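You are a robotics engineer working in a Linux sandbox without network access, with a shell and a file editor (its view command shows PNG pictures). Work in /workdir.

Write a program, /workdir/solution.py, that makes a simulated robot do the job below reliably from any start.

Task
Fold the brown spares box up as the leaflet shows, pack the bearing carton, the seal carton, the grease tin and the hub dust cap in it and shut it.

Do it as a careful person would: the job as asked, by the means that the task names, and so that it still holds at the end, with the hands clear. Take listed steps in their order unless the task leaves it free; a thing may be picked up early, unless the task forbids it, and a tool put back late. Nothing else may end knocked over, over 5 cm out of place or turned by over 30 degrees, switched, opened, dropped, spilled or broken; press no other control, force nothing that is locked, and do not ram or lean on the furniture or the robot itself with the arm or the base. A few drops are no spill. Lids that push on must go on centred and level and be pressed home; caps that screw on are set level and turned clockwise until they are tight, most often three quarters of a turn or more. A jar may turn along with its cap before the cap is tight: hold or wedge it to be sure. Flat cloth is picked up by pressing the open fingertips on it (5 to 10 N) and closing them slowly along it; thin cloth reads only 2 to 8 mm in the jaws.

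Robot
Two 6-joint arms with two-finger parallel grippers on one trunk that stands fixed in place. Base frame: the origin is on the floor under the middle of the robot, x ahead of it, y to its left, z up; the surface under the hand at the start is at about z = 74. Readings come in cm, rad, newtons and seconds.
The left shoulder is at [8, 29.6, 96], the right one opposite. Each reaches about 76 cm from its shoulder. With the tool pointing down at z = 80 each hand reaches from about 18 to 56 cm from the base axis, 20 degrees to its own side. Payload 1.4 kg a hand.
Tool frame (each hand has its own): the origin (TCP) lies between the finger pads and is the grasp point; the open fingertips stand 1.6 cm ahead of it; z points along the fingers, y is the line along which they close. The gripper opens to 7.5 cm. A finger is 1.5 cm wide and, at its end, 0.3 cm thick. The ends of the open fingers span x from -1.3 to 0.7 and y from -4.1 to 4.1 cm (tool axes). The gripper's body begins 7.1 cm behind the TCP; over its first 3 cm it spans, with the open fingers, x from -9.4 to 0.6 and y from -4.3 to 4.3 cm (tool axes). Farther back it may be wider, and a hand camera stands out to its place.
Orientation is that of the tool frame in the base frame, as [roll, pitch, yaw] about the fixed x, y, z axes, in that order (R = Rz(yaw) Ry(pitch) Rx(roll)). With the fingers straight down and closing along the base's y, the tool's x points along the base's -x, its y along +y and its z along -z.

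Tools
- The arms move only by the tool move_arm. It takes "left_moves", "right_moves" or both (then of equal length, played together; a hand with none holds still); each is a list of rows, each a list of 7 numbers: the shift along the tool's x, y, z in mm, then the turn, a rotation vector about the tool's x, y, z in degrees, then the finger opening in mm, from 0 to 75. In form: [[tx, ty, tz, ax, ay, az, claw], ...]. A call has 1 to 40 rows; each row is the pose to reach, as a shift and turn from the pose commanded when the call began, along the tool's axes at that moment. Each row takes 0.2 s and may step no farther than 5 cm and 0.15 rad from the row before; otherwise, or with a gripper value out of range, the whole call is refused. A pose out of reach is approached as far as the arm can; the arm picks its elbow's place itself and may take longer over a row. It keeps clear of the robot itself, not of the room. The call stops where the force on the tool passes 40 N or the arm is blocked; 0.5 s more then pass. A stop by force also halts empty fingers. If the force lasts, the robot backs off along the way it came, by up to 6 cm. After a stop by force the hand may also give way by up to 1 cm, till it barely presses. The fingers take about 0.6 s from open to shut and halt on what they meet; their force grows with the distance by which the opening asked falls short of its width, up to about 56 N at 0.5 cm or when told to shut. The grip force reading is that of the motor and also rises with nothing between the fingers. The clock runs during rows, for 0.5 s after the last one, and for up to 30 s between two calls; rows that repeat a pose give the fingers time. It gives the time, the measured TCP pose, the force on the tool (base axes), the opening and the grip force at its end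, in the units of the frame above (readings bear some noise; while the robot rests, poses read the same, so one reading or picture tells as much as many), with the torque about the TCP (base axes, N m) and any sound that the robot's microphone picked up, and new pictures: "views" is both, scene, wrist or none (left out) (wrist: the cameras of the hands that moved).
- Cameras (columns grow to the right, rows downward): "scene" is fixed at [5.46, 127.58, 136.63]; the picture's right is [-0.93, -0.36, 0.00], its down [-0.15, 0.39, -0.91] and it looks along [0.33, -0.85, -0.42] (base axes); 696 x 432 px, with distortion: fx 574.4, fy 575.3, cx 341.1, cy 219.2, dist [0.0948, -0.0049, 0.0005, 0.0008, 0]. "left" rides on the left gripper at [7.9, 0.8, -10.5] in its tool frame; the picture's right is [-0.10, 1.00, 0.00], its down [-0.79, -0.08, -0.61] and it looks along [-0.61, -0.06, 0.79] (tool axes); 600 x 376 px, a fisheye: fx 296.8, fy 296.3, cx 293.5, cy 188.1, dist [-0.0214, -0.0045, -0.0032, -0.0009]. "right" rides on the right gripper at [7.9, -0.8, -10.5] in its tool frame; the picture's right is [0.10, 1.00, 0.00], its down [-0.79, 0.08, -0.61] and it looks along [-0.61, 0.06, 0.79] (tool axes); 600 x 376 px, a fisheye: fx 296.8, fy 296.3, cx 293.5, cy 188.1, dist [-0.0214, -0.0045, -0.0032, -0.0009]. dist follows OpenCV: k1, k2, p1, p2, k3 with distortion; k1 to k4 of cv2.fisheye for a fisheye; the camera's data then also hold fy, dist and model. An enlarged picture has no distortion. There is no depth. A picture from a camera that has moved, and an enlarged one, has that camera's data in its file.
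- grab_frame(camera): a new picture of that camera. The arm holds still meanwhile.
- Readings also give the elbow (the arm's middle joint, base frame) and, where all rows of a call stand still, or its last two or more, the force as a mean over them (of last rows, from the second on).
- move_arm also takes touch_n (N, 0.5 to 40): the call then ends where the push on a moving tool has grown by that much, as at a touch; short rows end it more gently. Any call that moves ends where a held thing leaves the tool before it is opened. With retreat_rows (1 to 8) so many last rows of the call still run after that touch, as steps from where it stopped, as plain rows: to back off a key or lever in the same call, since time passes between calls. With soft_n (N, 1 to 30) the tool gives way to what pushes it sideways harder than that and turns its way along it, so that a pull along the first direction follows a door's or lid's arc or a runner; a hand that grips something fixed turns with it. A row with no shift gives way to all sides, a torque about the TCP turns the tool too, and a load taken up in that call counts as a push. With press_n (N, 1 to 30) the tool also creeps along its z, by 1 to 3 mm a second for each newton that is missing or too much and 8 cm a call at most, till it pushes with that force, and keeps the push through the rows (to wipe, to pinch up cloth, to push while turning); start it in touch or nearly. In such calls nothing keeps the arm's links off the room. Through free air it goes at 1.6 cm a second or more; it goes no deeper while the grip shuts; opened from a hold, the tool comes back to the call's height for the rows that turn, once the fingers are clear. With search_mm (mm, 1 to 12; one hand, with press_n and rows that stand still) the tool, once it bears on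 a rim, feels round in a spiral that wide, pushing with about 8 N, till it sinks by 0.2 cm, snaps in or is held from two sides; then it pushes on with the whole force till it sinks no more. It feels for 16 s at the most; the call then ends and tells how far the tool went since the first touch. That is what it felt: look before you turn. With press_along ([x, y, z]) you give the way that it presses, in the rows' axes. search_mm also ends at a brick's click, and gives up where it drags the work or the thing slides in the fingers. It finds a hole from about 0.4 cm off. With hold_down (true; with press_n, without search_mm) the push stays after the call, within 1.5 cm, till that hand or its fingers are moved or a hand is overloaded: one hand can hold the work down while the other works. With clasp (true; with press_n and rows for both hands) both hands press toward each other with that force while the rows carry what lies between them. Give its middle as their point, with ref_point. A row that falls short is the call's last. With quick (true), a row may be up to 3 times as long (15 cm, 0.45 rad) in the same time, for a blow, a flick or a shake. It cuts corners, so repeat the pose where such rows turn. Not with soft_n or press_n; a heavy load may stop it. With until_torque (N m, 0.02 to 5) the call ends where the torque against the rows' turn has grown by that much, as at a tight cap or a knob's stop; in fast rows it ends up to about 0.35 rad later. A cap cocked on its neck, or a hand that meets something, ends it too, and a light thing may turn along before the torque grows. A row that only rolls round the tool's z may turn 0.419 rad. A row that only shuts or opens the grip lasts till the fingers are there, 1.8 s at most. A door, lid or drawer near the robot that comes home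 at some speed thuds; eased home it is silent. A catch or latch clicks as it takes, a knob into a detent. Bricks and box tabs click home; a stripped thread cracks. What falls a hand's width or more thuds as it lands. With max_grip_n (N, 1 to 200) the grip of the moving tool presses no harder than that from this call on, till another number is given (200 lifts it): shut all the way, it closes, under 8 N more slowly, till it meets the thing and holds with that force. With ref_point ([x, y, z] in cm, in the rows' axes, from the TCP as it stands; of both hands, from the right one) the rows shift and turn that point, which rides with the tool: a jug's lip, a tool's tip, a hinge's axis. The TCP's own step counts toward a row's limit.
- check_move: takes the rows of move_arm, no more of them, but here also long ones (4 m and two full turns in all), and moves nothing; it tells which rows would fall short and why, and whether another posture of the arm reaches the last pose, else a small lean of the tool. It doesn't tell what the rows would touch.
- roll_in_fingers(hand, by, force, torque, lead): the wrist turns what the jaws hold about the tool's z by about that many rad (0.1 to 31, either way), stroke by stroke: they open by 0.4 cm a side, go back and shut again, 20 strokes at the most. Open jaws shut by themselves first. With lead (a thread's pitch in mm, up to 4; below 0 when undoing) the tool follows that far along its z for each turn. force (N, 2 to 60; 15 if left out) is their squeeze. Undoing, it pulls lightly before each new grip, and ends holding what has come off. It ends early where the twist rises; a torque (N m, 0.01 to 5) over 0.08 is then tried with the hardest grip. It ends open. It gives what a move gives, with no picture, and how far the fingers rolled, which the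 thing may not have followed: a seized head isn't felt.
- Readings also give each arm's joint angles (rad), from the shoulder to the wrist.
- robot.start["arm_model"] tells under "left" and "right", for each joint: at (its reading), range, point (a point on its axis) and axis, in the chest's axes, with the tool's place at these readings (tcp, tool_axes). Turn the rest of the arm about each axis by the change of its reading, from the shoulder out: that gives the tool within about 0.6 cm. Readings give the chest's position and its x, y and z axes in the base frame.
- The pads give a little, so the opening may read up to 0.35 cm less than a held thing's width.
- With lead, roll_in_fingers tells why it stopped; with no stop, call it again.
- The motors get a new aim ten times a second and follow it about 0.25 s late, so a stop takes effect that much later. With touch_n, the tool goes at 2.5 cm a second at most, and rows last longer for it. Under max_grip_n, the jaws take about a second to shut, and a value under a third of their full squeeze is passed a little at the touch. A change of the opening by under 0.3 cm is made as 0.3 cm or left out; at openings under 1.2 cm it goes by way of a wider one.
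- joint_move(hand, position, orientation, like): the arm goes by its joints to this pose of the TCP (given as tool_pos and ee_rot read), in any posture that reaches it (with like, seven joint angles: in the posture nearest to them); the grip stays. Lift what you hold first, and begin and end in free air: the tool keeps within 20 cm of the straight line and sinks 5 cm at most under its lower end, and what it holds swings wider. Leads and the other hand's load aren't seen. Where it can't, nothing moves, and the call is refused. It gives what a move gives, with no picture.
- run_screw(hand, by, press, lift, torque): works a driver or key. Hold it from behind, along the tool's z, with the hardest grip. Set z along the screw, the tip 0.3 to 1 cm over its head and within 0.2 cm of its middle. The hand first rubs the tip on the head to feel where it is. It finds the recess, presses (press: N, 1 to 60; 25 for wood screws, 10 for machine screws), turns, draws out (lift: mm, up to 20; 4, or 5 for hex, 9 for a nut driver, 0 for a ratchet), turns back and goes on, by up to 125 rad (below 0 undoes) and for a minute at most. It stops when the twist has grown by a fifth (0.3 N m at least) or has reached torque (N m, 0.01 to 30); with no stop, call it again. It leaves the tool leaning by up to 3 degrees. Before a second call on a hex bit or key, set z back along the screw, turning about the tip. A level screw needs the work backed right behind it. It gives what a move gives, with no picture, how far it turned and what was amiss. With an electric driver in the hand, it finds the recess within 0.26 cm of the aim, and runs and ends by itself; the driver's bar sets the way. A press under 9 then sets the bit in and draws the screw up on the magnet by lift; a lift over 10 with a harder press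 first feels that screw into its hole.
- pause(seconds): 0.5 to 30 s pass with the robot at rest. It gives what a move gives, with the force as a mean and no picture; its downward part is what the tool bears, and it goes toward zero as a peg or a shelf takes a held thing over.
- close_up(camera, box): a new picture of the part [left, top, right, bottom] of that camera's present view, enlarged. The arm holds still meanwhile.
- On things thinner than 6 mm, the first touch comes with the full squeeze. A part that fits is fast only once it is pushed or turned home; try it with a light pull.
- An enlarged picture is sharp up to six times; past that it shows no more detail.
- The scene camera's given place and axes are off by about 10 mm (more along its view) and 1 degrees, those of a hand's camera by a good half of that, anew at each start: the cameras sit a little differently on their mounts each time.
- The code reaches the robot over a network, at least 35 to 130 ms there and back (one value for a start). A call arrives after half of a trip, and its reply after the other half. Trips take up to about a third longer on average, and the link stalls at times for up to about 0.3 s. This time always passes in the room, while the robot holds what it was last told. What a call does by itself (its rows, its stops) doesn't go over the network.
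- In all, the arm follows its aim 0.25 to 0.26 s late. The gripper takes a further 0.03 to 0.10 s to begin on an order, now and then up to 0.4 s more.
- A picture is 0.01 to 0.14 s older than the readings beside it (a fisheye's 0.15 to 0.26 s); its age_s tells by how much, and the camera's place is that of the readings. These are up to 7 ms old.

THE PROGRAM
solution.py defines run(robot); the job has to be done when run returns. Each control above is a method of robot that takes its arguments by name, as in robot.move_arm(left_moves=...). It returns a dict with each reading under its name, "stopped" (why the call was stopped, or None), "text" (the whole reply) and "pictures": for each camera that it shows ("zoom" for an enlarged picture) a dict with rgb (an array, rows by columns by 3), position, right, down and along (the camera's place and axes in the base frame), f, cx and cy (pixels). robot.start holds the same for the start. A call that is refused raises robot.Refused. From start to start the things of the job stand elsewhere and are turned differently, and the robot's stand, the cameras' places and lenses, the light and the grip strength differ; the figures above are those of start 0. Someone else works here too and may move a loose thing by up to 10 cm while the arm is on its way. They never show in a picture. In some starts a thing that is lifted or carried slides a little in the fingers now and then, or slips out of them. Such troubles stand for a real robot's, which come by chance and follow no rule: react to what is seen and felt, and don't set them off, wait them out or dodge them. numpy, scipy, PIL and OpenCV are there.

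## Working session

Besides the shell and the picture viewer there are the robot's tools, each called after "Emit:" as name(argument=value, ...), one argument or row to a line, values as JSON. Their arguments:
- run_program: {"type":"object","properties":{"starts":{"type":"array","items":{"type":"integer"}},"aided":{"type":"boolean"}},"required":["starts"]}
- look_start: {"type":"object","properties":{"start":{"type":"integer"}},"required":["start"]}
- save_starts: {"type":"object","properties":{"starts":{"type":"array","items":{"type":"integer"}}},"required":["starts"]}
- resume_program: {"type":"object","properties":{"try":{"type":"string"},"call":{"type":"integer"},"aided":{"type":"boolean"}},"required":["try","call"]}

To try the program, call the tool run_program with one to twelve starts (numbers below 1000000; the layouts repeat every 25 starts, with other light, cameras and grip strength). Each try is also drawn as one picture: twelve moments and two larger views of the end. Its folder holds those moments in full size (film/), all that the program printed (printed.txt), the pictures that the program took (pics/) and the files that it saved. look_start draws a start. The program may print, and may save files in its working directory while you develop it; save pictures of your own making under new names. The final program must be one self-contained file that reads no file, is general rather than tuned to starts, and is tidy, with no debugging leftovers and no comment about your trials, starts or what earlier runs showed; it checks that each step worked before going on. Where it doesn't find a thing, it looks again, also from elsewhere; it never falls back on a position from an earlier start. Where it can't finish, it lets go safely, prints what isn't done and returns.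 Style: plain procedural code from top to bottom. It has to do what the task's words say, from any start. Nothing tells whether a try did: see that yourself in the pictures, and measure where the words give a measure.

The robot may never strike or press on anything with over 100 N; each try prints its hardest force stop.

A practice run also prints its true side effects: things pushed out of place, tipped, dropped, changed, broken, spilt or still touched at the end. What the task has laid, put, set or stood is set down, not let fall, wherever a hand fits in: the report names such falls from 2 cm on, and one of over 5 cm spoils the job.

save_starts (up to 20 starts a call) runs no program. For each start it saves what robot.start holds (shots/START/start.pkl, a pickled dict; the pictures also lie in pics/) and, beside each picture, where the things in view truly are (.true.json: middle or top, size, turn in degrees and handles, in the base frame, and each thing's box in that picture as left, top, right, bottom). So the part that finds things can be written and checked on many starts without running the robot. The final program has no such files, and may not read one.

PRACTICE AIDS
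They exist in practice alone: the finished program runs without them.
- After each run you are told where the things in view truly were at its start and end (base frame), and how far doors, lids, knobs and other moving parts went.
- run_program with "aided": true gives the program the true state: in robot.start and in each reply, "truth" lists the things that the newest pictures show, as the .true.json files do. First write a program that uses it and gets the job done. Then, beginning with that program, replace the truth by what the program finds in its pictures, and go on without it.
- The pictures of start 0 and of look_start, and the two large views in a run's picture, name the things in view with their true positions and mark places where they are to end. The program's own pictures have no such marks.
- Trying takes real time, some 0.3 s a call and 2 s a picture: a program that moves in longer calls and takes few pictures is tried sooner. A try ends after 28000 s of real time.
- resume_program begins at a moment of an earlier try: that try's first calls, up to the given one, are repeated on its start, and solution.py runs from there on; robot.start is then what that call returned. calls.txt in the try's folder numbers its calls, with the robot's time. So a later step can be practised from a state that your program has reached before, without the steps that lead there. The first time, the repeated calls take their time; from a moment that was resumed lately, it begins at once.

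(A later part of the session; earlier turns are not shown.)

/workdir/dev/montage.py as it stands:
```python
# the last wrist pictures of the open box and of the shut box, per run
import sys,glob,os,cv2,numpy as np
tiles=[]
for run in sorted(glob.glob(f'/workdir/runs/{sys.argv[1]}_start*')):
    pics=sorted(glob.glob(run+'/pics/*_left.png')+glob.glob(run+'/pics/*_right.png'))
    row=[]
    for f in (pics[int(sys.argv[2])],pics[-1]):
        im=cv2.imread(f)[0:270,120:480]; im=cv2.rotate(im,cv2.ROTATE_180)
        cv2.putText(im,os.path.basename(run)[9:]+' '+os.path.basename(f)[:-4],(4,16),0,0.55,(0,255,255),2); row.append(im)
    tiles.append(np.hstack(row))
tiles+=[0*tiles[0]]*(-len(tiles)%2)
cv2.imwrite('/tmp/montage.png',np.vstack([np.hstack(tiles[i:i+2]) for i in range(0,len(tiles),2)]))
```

```bash
cd /workdir && cmp solution.py dev/final_090.py && echo same && cp solution.py dev/good_final_090.py && python3 dev/montage.py 090 -4; wc solution.py; ls dev | head -80
```

```text
same
 1887 11823 91443 solution.py
L
__pycache__
ang
base.py
body_fit.py
body_fit2.py
build.sh
c_act_old.txt
calib0.py
calib1.py
cam.py
coll.py
colours.py
dbg.py
dry
e1.py
e10.py
e11.py
e12.py
e13.py
e14.py
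e2.py
e20.py
e21.py
e22.py
e3.py
e4.py
e5.py
e6.py
e7.py
e8.py
e9.py
ed.py
f1.py
f2.py
final_074.py
final_087.py
final_090.py
fits.py
good_dev_063.py
good_final_064.py
good_final_074.py
good_final_081.py
good_final_087.py
good_final_090.py
kin.py
lint.py
maps.py
montage.py
o
p1.py
p2.py
p3.py
pinches.py
plan.py
reach.py
replay.py
replay2.py
s
seen.py
seq.py
sight_test.py
sol.py
src_063
src_073
src_081
src_087
src_ctx6
survey_test.py
t1.py
t2.py
t3.py
t4.py
t5.py
t6.py
t7.py
t8.py
tips.py
vk.py
ways.py
```

View /tmp/montage.png

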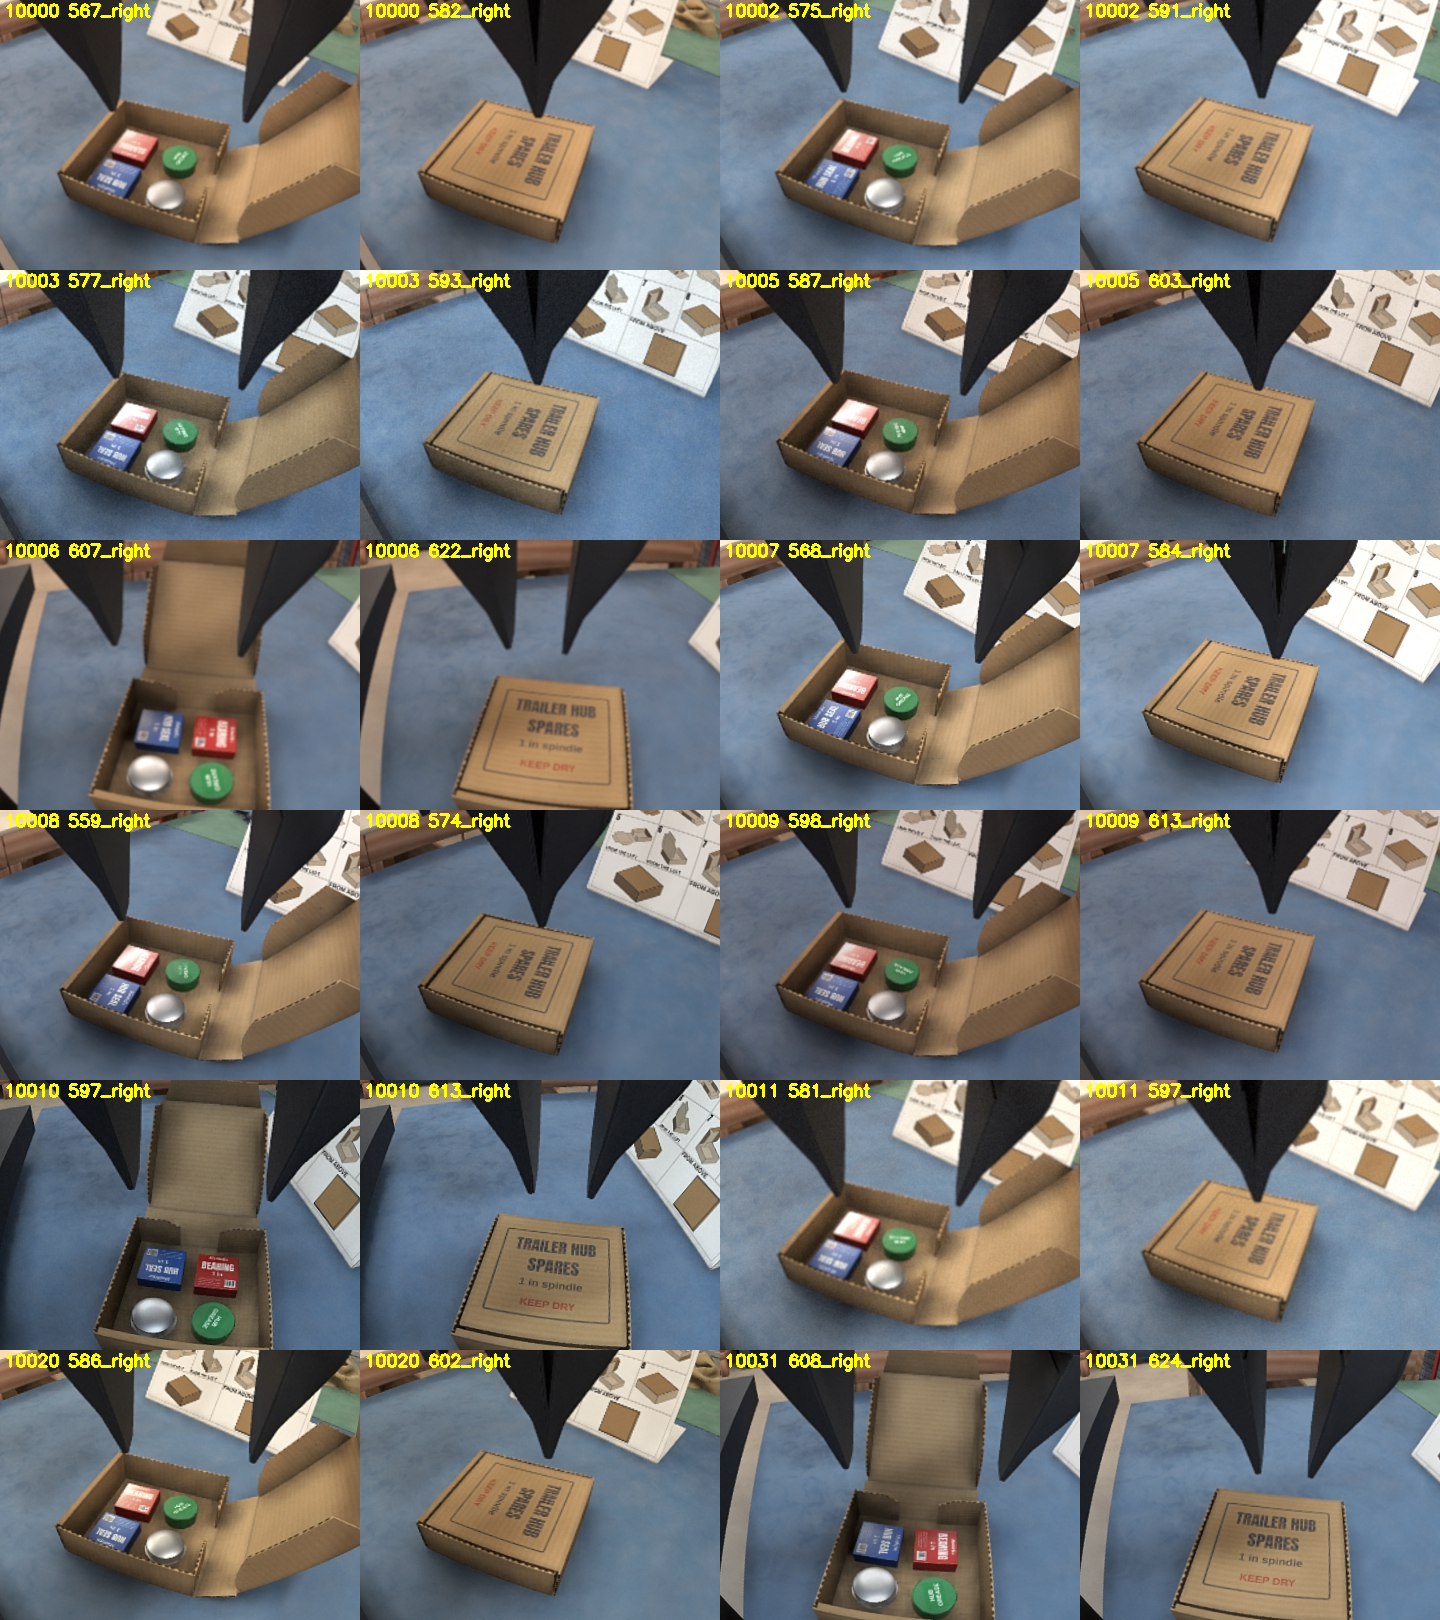

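```bash
cd /workdir && cat dev/montage.py; ls; ls tries 2>/dev/null | tail -15
```

```text
# the last wrist pictures of the open box and of the shut box, per run
import sys,glob,os,cv2,numpy as np
tiles=[]
for run in sorted(glob.glob(f'/workdir/runs/{sys.argv[1]}_start*')):
    pics=sorted(glob.glob(run+'/pics/*_left.png')+glob.glob(run+'/pics/*_right.png'))
    row=[]
    for f in (pics[int(sys.argv[2])],pics[-1]):
        im=cv2.imread(f)[0:270,120:480]; im=cv2.rotate(im,cv2.ROTATE_180)
        cv2.putText(im,os.path.basename(run)[9:]+' '+os.path.basename(f)[:-4],(4,16),0,0.55,(0,255,255),2); row.append(im)
    tiles.append(np.hstack(row))
tiles+=[0*tiles[0]]*(-len(tiles)%2)
cv2.imwrite('/tmp/montage.png',np.vstack([np.hstack(tiles[i:i+2]) for i in range(0,len(tiles),2)]))
__pycache__
dev
pics
runs
shots
solution.py
src
start0
```

Emit:
run_program(
  starts=[10001,10004,10012,10013,10014,10015,10016,10017,10018,10019,10021,10022],
)

```text
start 10001: the program ran to its end; ended at 1332 s after 535 calls; force stops 0; side effects: none; picture: runs/091_start10001/film.png
truly, at the start (base frame, cm): brown spares box middle [42.2, -10.9, 74.1], turned 27.0 degrees; bearing carton middle [32.6, 29.3, 75.0], turned 118.0 degrees; brown spares box inside top [42.1, -10.7, 74.3], turned 27.0 degrees; seal carton middle [55.0, 20.8, 74.9], turned -18.0 degrees; grease tin middle [31.3, -33.2, 75.1], turned 98.0 degrees; hub dust cap middle [66.8, -37.1, 75.1], turned -113.0 degrees; brown spares box left side middle [32.1, -15.9, 74.1], turned to 0.0 degrees (shut 90.0, open 0.0); brown spares box left front ear middle [37.3, -26.4, 74.1], turned to -0.0 degrees (shut 90.0, open 0.0); brown spares box lid middle [31.9, 9.8, 74.1], turned to 0.0 degrees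 (shut 90.0, open 0.0); brown spares box front wall middle [47.5, -21.5, 74.1], turned to -0.0 degrees (shut 90.0, open 0.0); brown spares box wall top middle [48.8, -24.1, 74.1], turned to -0.0 degrees (shut 90.0, open 0.0); brown spares box lid flap middle [27.0, 19.5, 74.1], turned to 0.0 degrees (shut 90.0, open 0.0); brown spares box right lid wing middle [40.9, 14.7, 74.1], turned to 0.0 degrees (shut 90.0, open 0.0); brown spares box left lid wing middle [22.5, 5.5, 74.1], turned to 0.0 degrees (shut 90.0, open 0.0); brown spares box left back ear middle [26.8, -5.4, 74.1], turned to 0.0 degrees (shut 90.0, open 0.0); brown spares box inner wall middle [50.1, -26.8, 74.1], turned to -0.0 degrees (shut 90.0, open 0.0)
truly, at the end (base frame, cm): brown spares box middle [39.2, -2.4, 74.1], turned -21.0 degrees; brown spares box inside top [39.3, -2.2, 74.3], turned -21.0 degrees; brown spares box wall top middle [36.1, -10.7, 79.5], turned to 87.7 degrees (shut 90.0, open 0.0); brown spares box front wall middle [35.9, -11.0, 76.8], turned to 89.5 degrees (shut 90.0, open 0.0); brown spares box inner wall middle [36.2, -10.3, 76.9], turned to 91.5 degrees (shut 90.0, open 0.0); brown spares box lid flap middle [36.4, -9.9, 77.3], turned to 87.8 degrees (shut 90.0, open 0.0); brown spares box left back ear middle [37.0, 7.9, 76.8], turned to 90.3 degrees (shut 90.0, open 0.0); brown spares box back wall middle [42.6, 6.2, 76.8], turned to 88.0 degrees (shut 90.0, open 0.0); brown spares box lid middle [39.5, -1.8, 79.5], turned to 91.9 degrees (shut 90.0, open 0.0); brown spares box right lid wing middle [47.0, -5.0, 77.4], turned to 90.7 degrees (shut 90.0, open 0.0); brown spares box left lid wing middle [31.7, 0.8, 77.4], turned to 90.1 degrees (shut 90.0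, open 0.0); brown spares box right side middle [47.3, -5.5, 76.8], turned to 90.7 degrees (shut 90.0, open 0.0); brown spares box left side middle [31.1, 0.7, 76.8], turned to 89.2 degrees (shut 90.0, open 0.0)
truly, parts that move: brown spares box left side turns from 90 (shut) to 0 (open) degrees: 0 at the start, 0 to 151 on the way, 89.2 at the end; brown spares box left front ear turns from 90 (shut) to 0 (open) degrees: -0 at the start, -38.9 to 152.7 on the way, 89.6 at the end; brown spares box lid turns from 90 (shut) to 0 (open) degrees: 0 at the start, -0.2 to 91.9 on the way, 91.9 at the end; brown spares box front wall turns from 90 (shut) to 0 (open) degrees: -0 at the start, -0.3 to 90.6 on the way, 89.5 at the end; brown spares box wall top turns from 90 (shut) to 0 (open) degrees: -0 at the start, -2.2 to 89.5 on the way, 87.7 at the end; brown spares box lid flap turns from 90 (shut) to 0 (open) degrees: 0 at the start, -14.4 to 111.9 on the way, 87.8 at the end; brown spares box right lid wing turns from 90 (shut) to 0 (open) degrees: 0 at the start, 0 to 156.6 on the way, 90.7 at the end; brown spares box left lid wing turns from 90 (shut) to 0 (open) degrees: 0 at the start, 0 to 152.8 on the way, 90.1 at the end
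The box is folded, packed and shut.

start 10004: the program ran to its end; ended at 1336 s after 525 calls; force stops 1, the hardest at 40 N; side effects: none; picture: runs/091_start10004/film.png
truly, at the start (base frame, cm): brown spares box middle [51.7, -13.9, 74.1], turned 41.0 degrees; bearing carton middle [54.9, 41.8, 75.0], turned -15.0 degrees; brown spares box inside top [51.6, -13.8, 74.3], turned 41.0 degrees; seal carton middle [42.3, 23.2, 74.9], turned -16.0 degrees; grease tin middle [51.6, -50.5, 75.1], turned 145.0 degrees; hub dust cap middle [34.0, -32.0, 75.1], turned -75.0 degrees; brown spares box lid flap middle [29.3, 11.6, 74.1], turned to 0.0 degrees (shut 90.0, open 0.0); brown spares box left lid wing middle [28.5, -3.1, 74.1], turned to 0.0 degrees (shut 90.0, open 0.0); brown spares box lid middle [36.5, 3.5, 74.1], turned to 0.0 degrees (shut 90.0, open 0.0); brown spares box left back ear middle [35.5, -12.5, 74.1], turned to 0.0 degrees (shut 90.0, open 0.0); brown spares box left side middle [43.2, -21.4, 74.1], turned to 0.0 degrees (shut 90.0, open 0.0); brown spares box right lid wing middle [43.9, 10.5, 74.1], turned to 0.0 degrees (shut 90.0, open 0.0); brown spares box back wall middle [43.9, -5.0, 74.1], turned to -0.0 degrees (shut 90.0, open 0.0); brown spares box left front ear middle [51.0, -30.2, 74.1], turned to -0.0 degrees (shut 90.0, open 0.0); brown spares box right back ear middle [52.4, 2.4, 74.1], turned to 0.0 degrees (shut 90.0, open 0.0); brown spares box front wall middle [59.5, -22.8, 74.1], turned to -0.0 degrees (shut 90.0, open 0.0)
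truly, at the end (base frame, cm): brown spares box middle [38.7, -2.5, 74.1], turned -24.0 degrees; brown spares box wall top middle [35.2, -10.6, 79.5], turned to 89.5 degrees (shut 90.0, open 0.0); brown spares box front wall middle [35.1, -10.9, 76.8], turned to 89.5 degrees (shut 90.0, open 0.0); brown spares box right front ear middle [40.4, -12.9, 76.8], turned to 89.6 degrees (shut 90.0, open 0.0); brown spares box inner wall middle [35.3, -10.3, 76.8], turned to 89.9 degrees (shut 90.0, open 0.0); brown spares box lid flap middle [35.5, -9.9, 77.2], turned to 87.0 degrees (shut 90.0, open 0.0); brown spares box left back ear middle [37.0, 7.9, 76.8], turned to 89.5 degrees (shut 90.0, open 0.0); brown spares box back wall middle [42.4, 6.0, 76.8], turned to 87.6 degrees (shut 90.0, open 0.0); brown spares box lid middle [39.0, -1.9, 79.4], turned to 92.5 degrees (shut 90.0, open 0.0); brown spares box left lid wing middle [31.4, 1.1, 77.3], turned to 91.2 degrees (shut 90.0, open 0.0); brown spares box left side middle [30.8, 0.9, 76.8], turned to 89.3 degrees (shut 90.0, open 0.0); brown spares box right side middle [46.7, -6.0, 76.8], turned to 89.9 degrees (shut 90.0, open 0.0)
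truly, parts that move: brown spares box lid flap turns from 90 (shut) to 0 (open) degrees: 0 at the start, -13.7 to 110.9 on the way, 87 at the end; brown spares box left lid wing turns from 90 (shut) to 0 (open) degrees: 0 at the start, 0 to 155.2 on the way, 91.2 at the end; brown spares box lid turns from 90 (shut) to 0 (open) degrees: 0 at the start, -0.3 to 92.5 on the way, 92.5 at the end; brown spares box left back ear turns from 90 (shut) to 0 (open) degrees: 0 at the start, -35.1 to 161.2 on the way, 89.5 at the end; brown spares box left side turns from 90 (shut) to 0 (open) degrees: 0 at the start, 0 to 149.8 on the way, 89.3 at the end; brown spares box right lid wing turns from 90 (shut) to 0 (open) degrees: 0 at the start, -0.1 to 156.2 on the way, 91.8 at the end; brown spares box back wall turns from 90 (shut) to 0 (open) degrees: -0 at the start, -2.8 to 90.5 on the way, 87.6 at the end; brown spares box left front ear turns from 90 (shut) to 0 (open) degrees: -0 at the start, -34.6 to 152 on the way, 89.6 at the end
Trying the near side wall again: a move was cut short: stopped in row 6 (left hand): the force on the tool passed its limit at 40 N (the readings are from after the stop); the commanded pose is now the measured one.
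The box is folded, packed and shut.

start 10012: the program ran to its end; ended at 1434 s after 573 calls; force stops 0; side effects: none; picture: runs/091_start10012/film.png
truly, at the start (base frame, cm): brown spares box middle [48.2, -1.3, 74.1], turned -164.0 degrees; bearing carton middle [75.2, 20.9, 75.0], turned 149.0 degrees; brown spares box inside top [48.2, -1.5, 74.3], turned -164.0 degrees; seal carton middle [33.9, 28.2, 74.9], turned -29.0 degrees; grease tin middle [27.4, -10.5, 75.1], turned -91.0 degrees; hub dust cap middle [32.6, -43.8, 75.1], turned -32.0 degrees; brown spares box inner wall middle [43.3, 15.8, 74.1], turned to -0.0 degrees (shut 90.0, open 0.0); brown spares box wall top middle [44.1, 13.0, 74.1], turned to -0.0 degrees (shut 90.0, open 0.0); brown spares box right front ear middle [34.1, 6.9, 74.1], turned to -0.0 degrees (shut 90.0, open 0.0); brown spares box front wall middle [45.0, 10.1, 74.1], turned to -0.0 degrees (shut 90.0, open 0.0); brown spares box right back ear middle [40.6, -15.7, 74.1], turned to 0.0 degrees (shut 90.0, open 0.0); brown spares box right side middle [37.3, -4.4, 74.1], turned to 0.0 degrees (shut 90.0, open 0.0); brown spares box left front ear middle [55.8, 13.1, 74.1], turned to -0.0 degrees (shut 90.0, open 0.0); brown spares box right lid wing middle [44.7, -26.7, 74.1], turned to 0.0 degrees (shut 90.0, open 0.0); brown spares box back wall middle [51.4, -12.7, 74.1], turned to -0.0 degrees (shut 90.0, open 0.0); brown spares box left side middle [59.1, 1.8, 74.1], turned to 0.0 degrees (shut 90.0, open 0.0)
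truly, at the end (base frame, cm): brown spares box middle [39.5, 2.4, 74.1], turned -155.0 degrees; bearing carton middle [40.1, 7.8, 75.3], turned 114.0 degrees; brown spares box wall top middle [35.8, 10.4, 79.5], turned to 88.3 degrees (shut 90.0, open 0.0); brown spares box left front ear middle [41.0, 12.8, 76.8], turned to 89.6 degrees (shut 90.0, open 0.0); brown spares box front wall middle [35.6, 10.7, 76.8], turned to 89.5 degrees (shut 90.0, open 0.0); brown spares box inner wall middle [35.9, 10.1, 76.9], turned to 91.2 degrees (shut 90.0, open 0.0); brown spares box lid flap middle [36.1, 9.7, 77.3], turned to 87.2 degrees (shut 90.0, open 0.0); brown spares box right back ear middle [37.9, -8.1, 76.8], turned to 89.5 degrees (shut 90.0, open 0.0); brown spares box back wall middle [43.3, -6.0, 76.8], turned to 87.6 degrees (shut 90.0, open 0.0); brown spares box right lid wing middle [32.2, -1.4, 77.4], turned to 91.6 degrees (shut 90.0, open 0.0); brown spares box lid middle [39.8, 1.7, 79.5], turned to 92.3 degrees (shut 90.0, open 0.0); brown spares box right side middle [31.6, -1.3, 76.8], turned to 89.3 degrees (shut 90.0, open 0.0); brown spares box left lid wing middle [47.0, 5.5, 77.4], turned to 91.8 degrees (shut 90.0, open 0.0); brown spares box left side middle [47.3, 6.0, 76.8], turned to 89.4 degrees (shut 90.0, open 0.0)
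truly, parts that move: brown spares box inner wall turns from 90 (shut) to 0 (open) degrees: -0 at the start, -0 to 130 on the way, 91.2 at the end; brown spares box wall top turns from 90 (shut) to 0 (open) degrees: -0 at the start, -2.1 to 89.9 on the way, 88.3 at the end; brown spares box right front ear turns from 90 (shut) to 0 (open) degrees: -0 at the start, -36.6 to 152.5 on the way, 89.6 at the end; brown spares box front wall turns from 90 (shut) to 0 (open) degrees: -0 at the start, -0.3 to 90.6 on the way, 89.5 at the end; brown spares box right back ear turns from 90 (shut) to 0 (open) degrees: 0 at the start, -37 to 161.2 on the way, 89.5 at the end; brown spares box right side turns from 90 (shut) to 0 (open) degrees: 0 at the start, 0 to 150.1 on the way, 89.3 at the end; brown spares box left front ear turns from 90 (shut) to 0 (open) degrees: -0 at the start, -36.3 to 151.7 on the way, 89.6 at the end; brown spares box right lid wing turns from 90 (shut) to 0 (open) degrees: 0 at the start, 0 to 155.6 on the way, 91.6 at the end
The box is folded, packed and shut.

start 10013: the program ran to its end; ended at 1415 s after 568 calls; force stops 1, the hardest at 40 N; side effects: none; picture: runs/091_start10013/film.png
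truly, at the start (base frame, cm): brown spares box middle [37.8, -10.6, 74.1], turned -32.0 degrees; bearing carton middle [35.9, 19.7, 75.0], turned -155.0 degrees; brown spares box inside top [37.9, -10.5, 74.3], turned -32.0 degrees; seal carton middle [36.1, 29.4, 74.9], turned 132.0 degrees; grease tin middle [64.6, -38.7, 75.1], turned 145.0 degrees; hub dust cap middle [61.4, -56.7, 75.1], turned 11.0 degrees; brown spares box left side middle [28.2, -4.7, 74.1], turned to 0.0 degrees (shut 90.0, open 0.0); brown spares box left back ear middle [34.4, 5.3, 74.1], turned to 0.0 degrees (shut 90.0, open 0.0); brown spares box wall top middle [29.9, -23.2, 74.1], turned to -0.0 degrees (shut 90.0, open 0.0); brown spares box inner wall middle [28.4, -25.7, 74.1], turned to -0.0 degrees (shut 90.0, open 0.0); brown spares box front wall middle [31.5, -20.7, 74.1], turned to -0.0 degrees (shut 90.0, open 0.0); brown spares box back wall middle [44.0, -0.6, 74.1], turned to -0.0 degrees (shut 90.0, open 0.0); brown spares box left front ear middle [22.0, -14.7, 74.1], turned to -0.0 degrees (shut 90.0, open 0.0); brown spares box left lid wing middle [41.4, 14.7, 74.1], turned to 0.0 degrees (shut 90.0, open 0.0); brown spares box right front ear middle [41.2, -26.6, 74.1], turned to -0.0 degrees (shut 90.0, open 0.0); brown spares box lid middle [50.0, 9.0, 74.1], turned to 0.0 degrees (shut 90.0, open 0.0)
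truly, at the end (base frame, cm): brown spares box middle [38.8, -2.4, 74.1], turned -24.0 degrees; brown spares box wall top middle [35.1, -10.5, 79.5], turned to 88.6 degrees (shut 90.0, open 0.0); brown spares box front wall middle [35.0, -10.8, 76.8], turned to 89.5 degrees (shut 90.0, open 0.0); brown spares box inner wall middle [35.3, -10.1, 76.9], turned to 90.7 degrees (shut 90.0, open 0.0); brown spares box lid flap middle [35.5, -9.7, 77.2], turned to 87.3 degrees (shut 90.0, open 0.0); brown spares box left back ear middle [37.1, 8.0, 76.8], turned to 89.6 degrees (shut 90.0, open 0.0); brown spares box back wall middle [42.5, 6.1, 76.8], turned to 87.6 degrees (shut 90.0, open 0.0); brown spares box left lid wing middle [31.5, 1.3, 77.4], turned to 91.3 degrees (shut 90.0, open 0.0); brown spares box lid middle [39.0, -1.8, 79.4], turned to 92.4 degrees (shut 90.0, open 0.0); brown spares box left side middle [30.8, 1.1, 76.8], turned to 89.3 degrees (shut 90.0, open 0.0); brown spares box right lid wing middle [46.3, -5.4, 77.4], turned to 91.9 degrees (shut 90.0, open 0.0); brown spares box right side middle [46.7, -5.9, 76.8], turned to 89.8 degrees (shut 90.0, open 0.0)
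truly, parts that move: brown spares box left side turns from 90 (shut) to 0 (open) degrees: 0 at the start, 0 to 149.6 on the way, 89.3 at the end; brown spares box left back ear turns from 90 (shut) to 0 (open) degrees: 0 at the start, -33.9 to 161.2 on the way, 89.6 at the end; brown spares box wall top turns from 90 (shut) to 0 (open) degrees: -0 at the start, -2.2 to 90.4 on the way, 88.6 at the end; brown spares box inner wall turns from 90 (shut) to 0 (open) degrees: -0 at the start, -0 to 127.7 on the way, 90.7 at the end; brown spares box front wall turns from 90 (shut) to 0 (open) degrees: -0 at the start, -0.3 to 90.6 on the way, 89.5 at the end; brown spares box back wall turns from 90 (shut) to 0 (open) degrees: -0 at the start, -0.9 to 90.5 on the way, 87.6 at the end; brown spares box left front ear turns from 90 (shut) to 0 (open) degrees: -0 at the start, -33.4 to 151.8 on the way, 89.6 at the end; brown spares box left lid wing turns from 90 (shut) to 0 (open) degrees: 0 at the start, 0 to 155.7 on the way, 91.3 at the end
Trying the near side wall again: a move was cut short: stopped in row 6 (left hand): the force on the tool passed its limit at 40 N (the readings are from after the stop); the commanded pose is now the measured one.
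The box is folded, packed and shut.

start 10014: the program ran to its end; ended at 1487 s after 605 calls; force stops 0; side effects: none; picture: runs/091_start10014/film.png
truly, at the start (base frame, cm): brown spares box middle [49.3, 4.9, 74.1], turned -163.0 degrees; bearing carton middle [60.5, 36.4, 75.0], turned -17.0 degrees; brown spares box inside top [49.3, 4.7, 74.3], turned -163.0 degrees; seal carton middle [43.4, 43.4, 74.9], turned 151.0 degrees; grease tin middle [34.1, -12.6, 75.1], turned 62.0 degrees; hub dust cap middle [33.9, -22.9, 75.1], turned 167.0 degrees; brown spares box right side middle [38.4, 1.6, 74.1], turned to 0.0 degrees (shut 90.0, open 0.0); brown spares box right back ear middle [41.9, -9.6, 74.1], turned to 0.0 degrees (shut 90.0, open 0.0); brown spares box right front ear middle [35.0, 12.9, 74.1], turned to -0.0 degrees (shut 90.0, open 0.0); brown spares box inner wall middle [44.1, 21.9, 74.1], turned to -0.0 degrees (shut 90.0, open 0.0); brown spares box wall top middle [45.0, 19.1, 74.1], turned to -0.0 degrees (shut 90.0, open 0.0); brown spares box front wall middle [45.8, 16.2, 74.1], turned to -0.0 degrees (shut 90.0, open 0.0); brown spares box right lid wing middle [46.2, -20.6, 74.1], turned to 0.0 degrees (shut 90.0, open 0.0); brown spares box back wall middle [52.7, -6.4, 74.1], turned to -0.0 degrees (shut 90.0, open 0.0); brown spares box left front ear middle [56.7, 19.4, 74.1], turned to -0.0 degrees (shut 90.0, open 0.0); brown spares box lid middle [56.0, -17.2, 74.1], turned to 0.0 degrees (shut 90.0, open 0.0)
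truly, at the end (base frame, cm): brown spares box middle [38.8, 2.0, 74.1], turned -156.0 degrees; bearing carton middle [39.7, 7.0, 75.3], turned -66.0 degrees; brown spares box wall top middle [35.1, 10.0, 79.5], turned to 87.8 degrees (shut 90.0, open 0.0); brown spares box left front ear middle [40.3, 12.4, 76.8], turned to 89.6 degrees (shut 90.0, open 0.0); brown spares box front wall middle [35.0, 10.3, 76.8], turned to 89.5 degrees (shut 90.0, open 0.0); brown spares box inner wall middle [35.3, 9.7, 76.9], turned to 91.4 degrees (shut 90.0, open 0.0); brown spares box lid flap middle [35.4, 9.3, 77.2], turned to 87.4 degrees (shut 90.0, open 0.0); brown spares box right back ear middle [37.2, -8.4, 76.8], turned to 89.7 degrees (shut 90.0, open 0.0); brown spares box back wall middle [42.6, -6.5, 76.8], turned to 87.7 degrees (shut 90.0, open 0.0); brown spares box right lid wing middle [31.4, -1.7, 77.4], turned to 89.7 degrees (shut 90.0, open 0.0); brown spares box lid middle [39.1, 1.3, 79.4], turned to 92.3 degrees (shut 90.0, open 0.0); brown spares box right side middle [30.9, -1.6, 76.8], turned to 89.3 degrees (shut 90.0, open 0.0); brown spares box left lid wing middle [46.3, 5.0, 77.4], turned to 91.7 degrees (shut 90.0, open 0.0); brown spares box left side middle [46.7, 5.6, 76.8], turned to 89.6 degrees (shut 90.0, open 0.0)
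truly, parts that move: brown spares box right side turns from 90 (shut) to 0 (open) degrees: 0 at the start, 0 to 147.7 on the way, 89.3 at the end; brown spares box right back ear turns from 90 (shut) to 0 (open) degrees: 0 at the start, -27.8 to 161.1 on the way, 89.7 at the end; brown spares box right front ear turns from 90 (shut) to 0 (open) degrees: -0 at the start, -27.8 to 152.1 on the way, 89.6 at the end; brown spares box inner wall turns from 90 (shut) to 0 (open) degrees: -0 at the start, -0 to 131 on the way, 91.4 at the end; brown spares box wall top turns from 90 (shut) to 0 (open) degrees: -0 at the start, -2.1 to 89.7 on the way, 87.8 at the end; brown spares box front wall turns from 90 (shut) to 0 (open) degrees: -0 at the start, -0.3 to 90.6 on the way, 89.5 at the end; brown spares box right lid wing turns from 90 (shut) to 0 (open) degrees: 0 at the start, 0 to 152.3 on the way, 89.7 at the end; brown spares box back wall turns from 90 (shut) to 0 (open) degrees: -0 at the start, -2 to 90.6 on the way, 87.7 at the end
Trying the bearing carton again: the bearing carton slipped out of the fingers.
Trying the grease tin again: the grease tin slipped out of the fingers.
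The box is folded, packed and shut.

start 10015: the program ran to its end; ended at 1440 s after 577 calls; force stops 1, the hardest at 40 N; side effects: none; picture: runs/091_start10015/film.png
truly, at the start (base frame, cm): brown spares box middle [46.9, -5.4, 74.1], turned 152.0 degrees; bearing carton middle [28.8, 15.1, 75.0], turned -101.0 degrees; brown spares box inside top [46.8, -5.5, 74.3], turned 152.0 degrees; seal carton middle [65.2, 27.4, 74.9], turned 41.0 degrees; grease tin middle [56.9, -32.7, 75.1], turned -66.0 degrees; hub dust cap middle [56.3, -54.0, 75.1], turned 125.0 degrees; brown spares box right front ear middle [42.4, 10.3, 74.1], turned to -0.0 degrees (shut 90.0, open 0.0); brown spares box right side middle [36.9, -0.1, 74.1], turned to 0.0 degrees (shut 90.0, open 0.0); brown spares box right back ear middle [31.4, -10.5, 74.1], turned to 0.0 degrees (shut 90.0, open 0.0); brown spares box front wall middle [52.4, 5.1, 74.1], turned to -0.0 degrees (shut 90.0, open 0.0); brown spares box wall top middle [53.8, 7.7, 74.1], turned to -0.0 degrees (shut 90.0, open 0.0); brown spares box lid flap middle [30.9, -35.4, 74.1], turned to 0.0 degrees (shut 90.0, open 0.0); brown spares box inner wall middle [55.2, 10.3, 74.1], turned to -0.0 degrees (shut 90.0, open 0.0); brown spares box back wall middle [41.3, -15.8, 74.1], turned to -0.0 degrees (shut 90.0, open 0.0); brown spares box left lid wing middle [44.9, -30.9, 74.1], turned to 0.0 degrees (shut 90.0, open 0.0); brown spares box right lid wing middle [26.8, -21.3, 74.1], turned to 0.0 degrees (shut 90.0, open 0.0)
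truly, at the end (base frame, cm): brown spares box middle [38.5, 1.5, 74.1], turned -158.0 degrees; brown spares box inside top [38.6, 1.4, 74.3], turned -158.0 degrees; brown spares box wall top middle [35.1, 9.7, 79.5], turned to 87.8 degrees (shut 90.0, open 0.0); brown spares box front wall middle [35.0, 10.0, 76.8], turned to 89.5 degrees (shut 90.0, open 0.0); brown spares box left front ear middle [40.4, 11.9, 76.8], turned to 89.6 degrees (shut 90.0, open 0.0); brown spares box inner wall middle [35.3, 9.4, 76.9], turned to 91.6 degrees (shut 90.0, open 0.0); brown spares box lid flap middle [35.5, 9.0, 77.3], turned to 87.2 degrees (shut 90.0, open 0.0); brown spares box right back ear middle [36.6, -8.8, 76.8], turned to 89.7 degrees (shut 90.0, open 0.0); brown spares box back wall middle [42.0, -7.0, 76.8], turned to 87.6 degrees (shut 90.0, open 0.0); brown spares box lid middle [38.8, 0.9, 79.5], turned to 92.3 degrees (shut 90.0, open 0.0); brown spares box right lid wing middle [31.1, -1.9, 77.4], turned to 91.3 degrees (shut 90.0, open 0.0); brown spares box right side middle [30.5, -1.8, 76.8], turned to 89.3 degrees (shut 90.0, open 0.0); brown spares box left side middle [46.5, 4.8, 76.8], turned to 90.2 degrees (shut 90.0, open 0.0)
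truly, parts that move: brown spares box right front ear turns from 90 (shut) to 0 (open) degrees: -0 at the start, -36.1 to 152.7 on the way, 89.6 at the end; brown spares box right side turns from 90 (shut) to 0 (open) degrees: 0 at the start, 0 to 150.3 on the way, 89.3 at the end; brown spares box right back ear turns from 90 (shut) to 0 (open) degrees: 0 at the start, -36.5 to 161 on the way, 89.7 at the end; brown spares box front wall turns from 90 (shut) to 0 (open) degrees: -0 at the start, -0.2 to 90.6 on the way, 89.5 at the end; brown spares box wall top turns from 90 (shut) to 0 (open) degrees: -0 at the start, -2.2 to 90.1 on the way, 87.8 at the end; brown spares box lid flap turns from 90 (shut) to 0 (open) degrees: 0 at the start, -15.2 to 110.6 on the way, 87.2 at the end; brown spares box inner wall turns from 90 (shut) to 0 (open) degrees: -0 at the start, -0.3 to 132.7 on the way, 91.6 at the end; brown spares box back wall turns from 90 (shut) to 0 (open) degrees: -0 at the start, -1.4 to 90.6 on the way, 87.6 at the end
Trying the far side wall again: a move was cut short: stopped in row 6 (right hand): the force on the tool passed its limit at 40 N (the readings are from after the stop); the commanded pose is now the measured one.
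Trying the far lid wing again: a move was cut short: out of reach.
The box is folded, packed and shut.

start 10016: the program ran to its end; ended at 1370 s after 544 calls; force stops 0; side effects: none; picture: runs/091_start10016/film.png
truly, at the start (base frame, cm): brown spares box middle [45.1, 5.7, 74.1], turned 168.0 degrees; bearing carton middle [59.0, 42.8, 75.0], turned -142.0 degrees; brown spares box inside top [45.1, 5.5, 74.3], turned 168.0 degrees; seal carton middle [34.6, 37.8, 74.9], turned -157.0 degrees; grease tin middle [63.8, -28.0, 75.1], turned -157.0 degrees; hub dust cap middle [38.5, -38.4, 75.1], turned 161.0 degrees; brown spares box right front ear middle [36.6, 19.6, 74.1], turned to -0.0 degrees (shut 90.0, open 0.0); brown spares box right lid wing middle [30.1, -15.0, 74.1], turned to 0.0 degrees (shut 90.0, open 0.0); brown spares box right side middle [34.0, 8.1, 74.1], turned to 0.0 degrees (shut 90.0, open 0.0); brown spares box right back ear middle [31.6, -3.4, 74.1], turned to 0.0 degrees (shut 90.0, open 0.0); brown spares box lid middle [40.2, -16.9, 74.1], turned to 0.0 degrees (shut 90.0, open 0.0); brown spares box front wall middle [47.6, 17.3, 74.1], turned to -0.0 degrees (shut 90.0, open 0.0); brown spares box back wall middle [42.6, -5.8, 74.1], turned to -0.0 degrees (shut 90.0, open 0.0); brown spares box wall top middle [48.3, 20.2, 74.1], turned to -0.0 degrees (shut 90.0, open 0.0); brown spares box inner wall middle [48.9, 23.1, 74.1], turned to -0.0 degrees (shut 90.0, open 0.0); brown spares box lid flap middle [37.9, -27.5, 74.1], turned to 0.0 degrees (shut 90.0, open 0.0)
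truly, at the end (base frame, cm): brown spares box middle [38.3, 1.4, 74.1], turned -155.0 degrees; bearing carton middle [39.3, 6.4, 75.3], turned 114.0 degrees; brown spares box inside top [38.3, 1.2, 74.3], turned -155.0 degrees; brown spares box wall top middle [34.6, 9.4, 79.5], turned to 87.7 degrees (shut 90.0, open 0.0); brown spares box left front ear middle [39.8, 11.8, 76.8], turned to 89.6 degrees (shut 90.0, open 0.0); brown spares box front wall middle [34.5, 9.7, 76.8], turned to 89.5 degrees (shut 90.0, open 0.0); brown spares box inner wall middle [34.8, 9.1, 76.9], turned to 91.5 degrees (shut 90.0, open 0.0); brown spares box lid flap middle [34.9, 8.7, 77.2], turned to 87.3 degrees (shut 90.0, open 0.0); brown spares box right back ear middle [36.7, -9.0, 76.8], turned to 89.6 degrees (shut 90.0, open 0.0); brown spares box back wall middle [42.1, -7.0, 76.8], turned to 87.6 degrees (shut 90.0, open 0.0); brown spares box right lid wing middle [31.0, -2.3, 77.4], turned to 91.1 degrees (shut 90.0, open 0.0); brown spares box right side middle [30.4, -2.2, 76.8], turned to 89.3 degrees (shut 90.0, open 0.0); brown spares box lid middle [38.6, 0.7, 79.4], turned to 92.4 degrees (shut 90.0, open 0.0); brown spares box left side middle [46.2, 5.0, 76.8], turned to 89.7 degrees (shut 90.0, open 0.0)
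truly, parts that move: brown spares box right front ear turns from 90 (shut) to 0 (open) degrees: -0 at the start, -41.5 to 152 on the way, 89.6 at the end; brown spares box right lid wing turns from 90 (shut) to 0 (open) degrees: 0 at the start, 0 to 156.3 on the way, 91.1 at the end; brown spares box right side turns from 90 (shut) to 0 (open) degrees: 0 at the start, 0 to 151.7 on the way, 89.3 at the end; brown spares box right back ear turns from 90 (shut) to 0 (open) degrees: 0 at the start, -41.9 to 161.9 on the way, 89.6 at the end; brown spares box lid turns from 90 (shut) to 0 (open) degrees: 0 at the start, -0.2 to 92.4 on the way, 92.4 at the end; brown spares box front wall turns from 90 (shut) to 0 (open) degrees: -0 at the start, -0.5 to 90.6 on the way, 89.5 at the end; brown spares box back wall turns from 90 (shut) to 0 (open) degrees: -0 at the start, -0.8 to 90.6 on the way, 87.6 at the end; brown spares box wall top turns from 90 (shut) to 0 (open) degrees: -0 at the start, -2.1 to 90.3 on the way, 87.7 at the end
The box is folded, packed and shut.

start 10017: the program ran to its end; ended at 1380 s after 554 calls; force stops 0; side effects: none; picture: runs/091_start10017/film.png
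truly, at the start (base frame, cm): brown spares box middle [49.0, -5.7, 74.1], turned -155.0 degrees; bearing carton middle [62.9, 34.0, 75.0], turned -2.0 degrees; brown spares box inside top [49.0, -5.9, 74.3], turned -155.0 degrees; seal carton middle [39.3, 36.5, 74.9], turned 61.0 degrees; grease tin middle [44.5, -50.9, 75.1], turned 127.0 degrees; hub dust cap middle [37.9, -27.6, 75.1], turned 129.0 degrees; brown spares box right side middle [38.7, -10.4, 74.1], turned to 0.0 degrees (shut 90.0, open 0.0); brown spares box right back ear middle [43.6, -21.1, 74.1], turned to 0.0 degrees (shut 90.0, open 0.0); brown spares box right front ear middle [33.8, 0.3, 74.1], turned to -0.0 degrees (shut 90.0, open 0.0); brown spares box back wall middle [53.9, -16.5, 74.1], turned to -0.0 degrees (shut 90.0, open 0.0); brown spares box right lid wing middle [49.4, -31.3, 74.1], turned to 0.0 degrees (shut 90.0, open 0.0); brown spares box front wall middle [44.1, 5.1, 74.1], turned to -0.0 degrees (shut 90.0, open 0.0); brown spares box wall top middle [42.8, 7.8, 74.1], turned to -0.0 degrees (shut 90.0, open 0.0); brown spares box inner wall middle [41.6, 10.5, 74.1], turned to -0.0 degrees (shut 90.0, open 0.0); brown spares box lid middle [58.6, -26.7, 74.1], turned to 0.0 degrees (shut 90.0, open 0.0); vise handle middle [70.9, 72.0, 93.5], turned to 0.0 degrees (shut -2400.0, open 3000.0)
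truly, at the end (base frame, cm): brown spares box middle [38.4, 1.7, 74.1], turned -158.0 degrees; brown spares box inside top [38.5, 1.6, 74.3], turned -158.0 degrees; brown spares box wall top middle [35.2, 10.0, 79.5], turned to 88.2 degrees (shut 90.0, open 0.0); brown spares box front wall middle [35.0, 10.3, 76.8], turned to 89.5 degrees (shut 90.0, open 0.0); brown spares box left front ear middle [40.5, 12.1, 76.8], turned to 89.6 degrees (shut 90.0, open 0.0); brown spares box inner wall middle [35.3, 9.6, 76.9], turned to 91.3 degrees (shut 90.0, open 0.0); brown spares box lid flap middle [35.5, 9.2, 77.3], turned to 87.2 degrees (shut 90.0, open 0.0); brown spares box right back ear middle [36.4, -8.6, 76.8], turned to 89.5 degrees (shut 90.0, open 0.0); brown spares box back wall middle [41.9, -6.9, 76.8], turned to 87.6 degrees (shut 90.0, open 0.0); brown spares box lid middle [38.7, 1.1, 79.5], turned to 92.2 degrees (shut 90.0, open 0.0); brown spares box right lid wing middle [31.0, -1.6, 77.4], turned to 91.1 degrees (shut 90.0, open 0.0); brown spares box right side middle [30.4, -1.5, 76.8], turned to 89.3 degrees (shut 90.0, open 0.0); brown spares box left lid wing middle [46.1, 4.4, 77.4], turned to 91.6 degrees (shut 90.0, open 0.0); brown spares box left side middle [46.5, 5.0, 76.8], turned to 89.7 degrees (shut 90.0, open 0.0)
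truly, parts that move: brown spares box right side turns from 90 (shut) to 0 (open) degrees: 0 at the start, 0 to 150 on the way, 89.3 at the end; brown spares box right back ear turns from 90 (shut) to 0 (open) degrees: 0 at the start, -35.2 to 161.1 on the way, 89.5 at the end; brown spares box right front ear turns from 90 (shut) to 0 (open) degrees: -0 at the start, -34.8 to 152.5 on the way, 89.6 at the end; brown spares box back wall turns from 90 (shut) to 0 (open) degrees: -0 at the start, -1 to 90.5 on the way, 87.6 at the end; brown spares box right lid wing turns from 90 (shut) to 0 (open) degrees: 0 at the start, 0 to 155 on the way, 91.1 at the end; brown spares box front wall turns from 90 (shut) to 0 (open) degrees: -0 at the start, -0.4 to 90.5 on the way, 89.5 at the end; brown spares box wall top turns from 90 (shut) to 0 (open) degrees: -0 at the start, -2.2 to 89.7 on the way, 88.2 at the end; brown spares box inner wall turns from 90 (shut) to 0 (open) degrees: -0 at the start, -0 to 129 on the way, 91.3 at the end
The box is folded, packed and shut.

start 10018: the program ran to its end; ended at 1416 s after 544 calls; force stops 0; side effects: none; picture: runs/091_start10018/film.png
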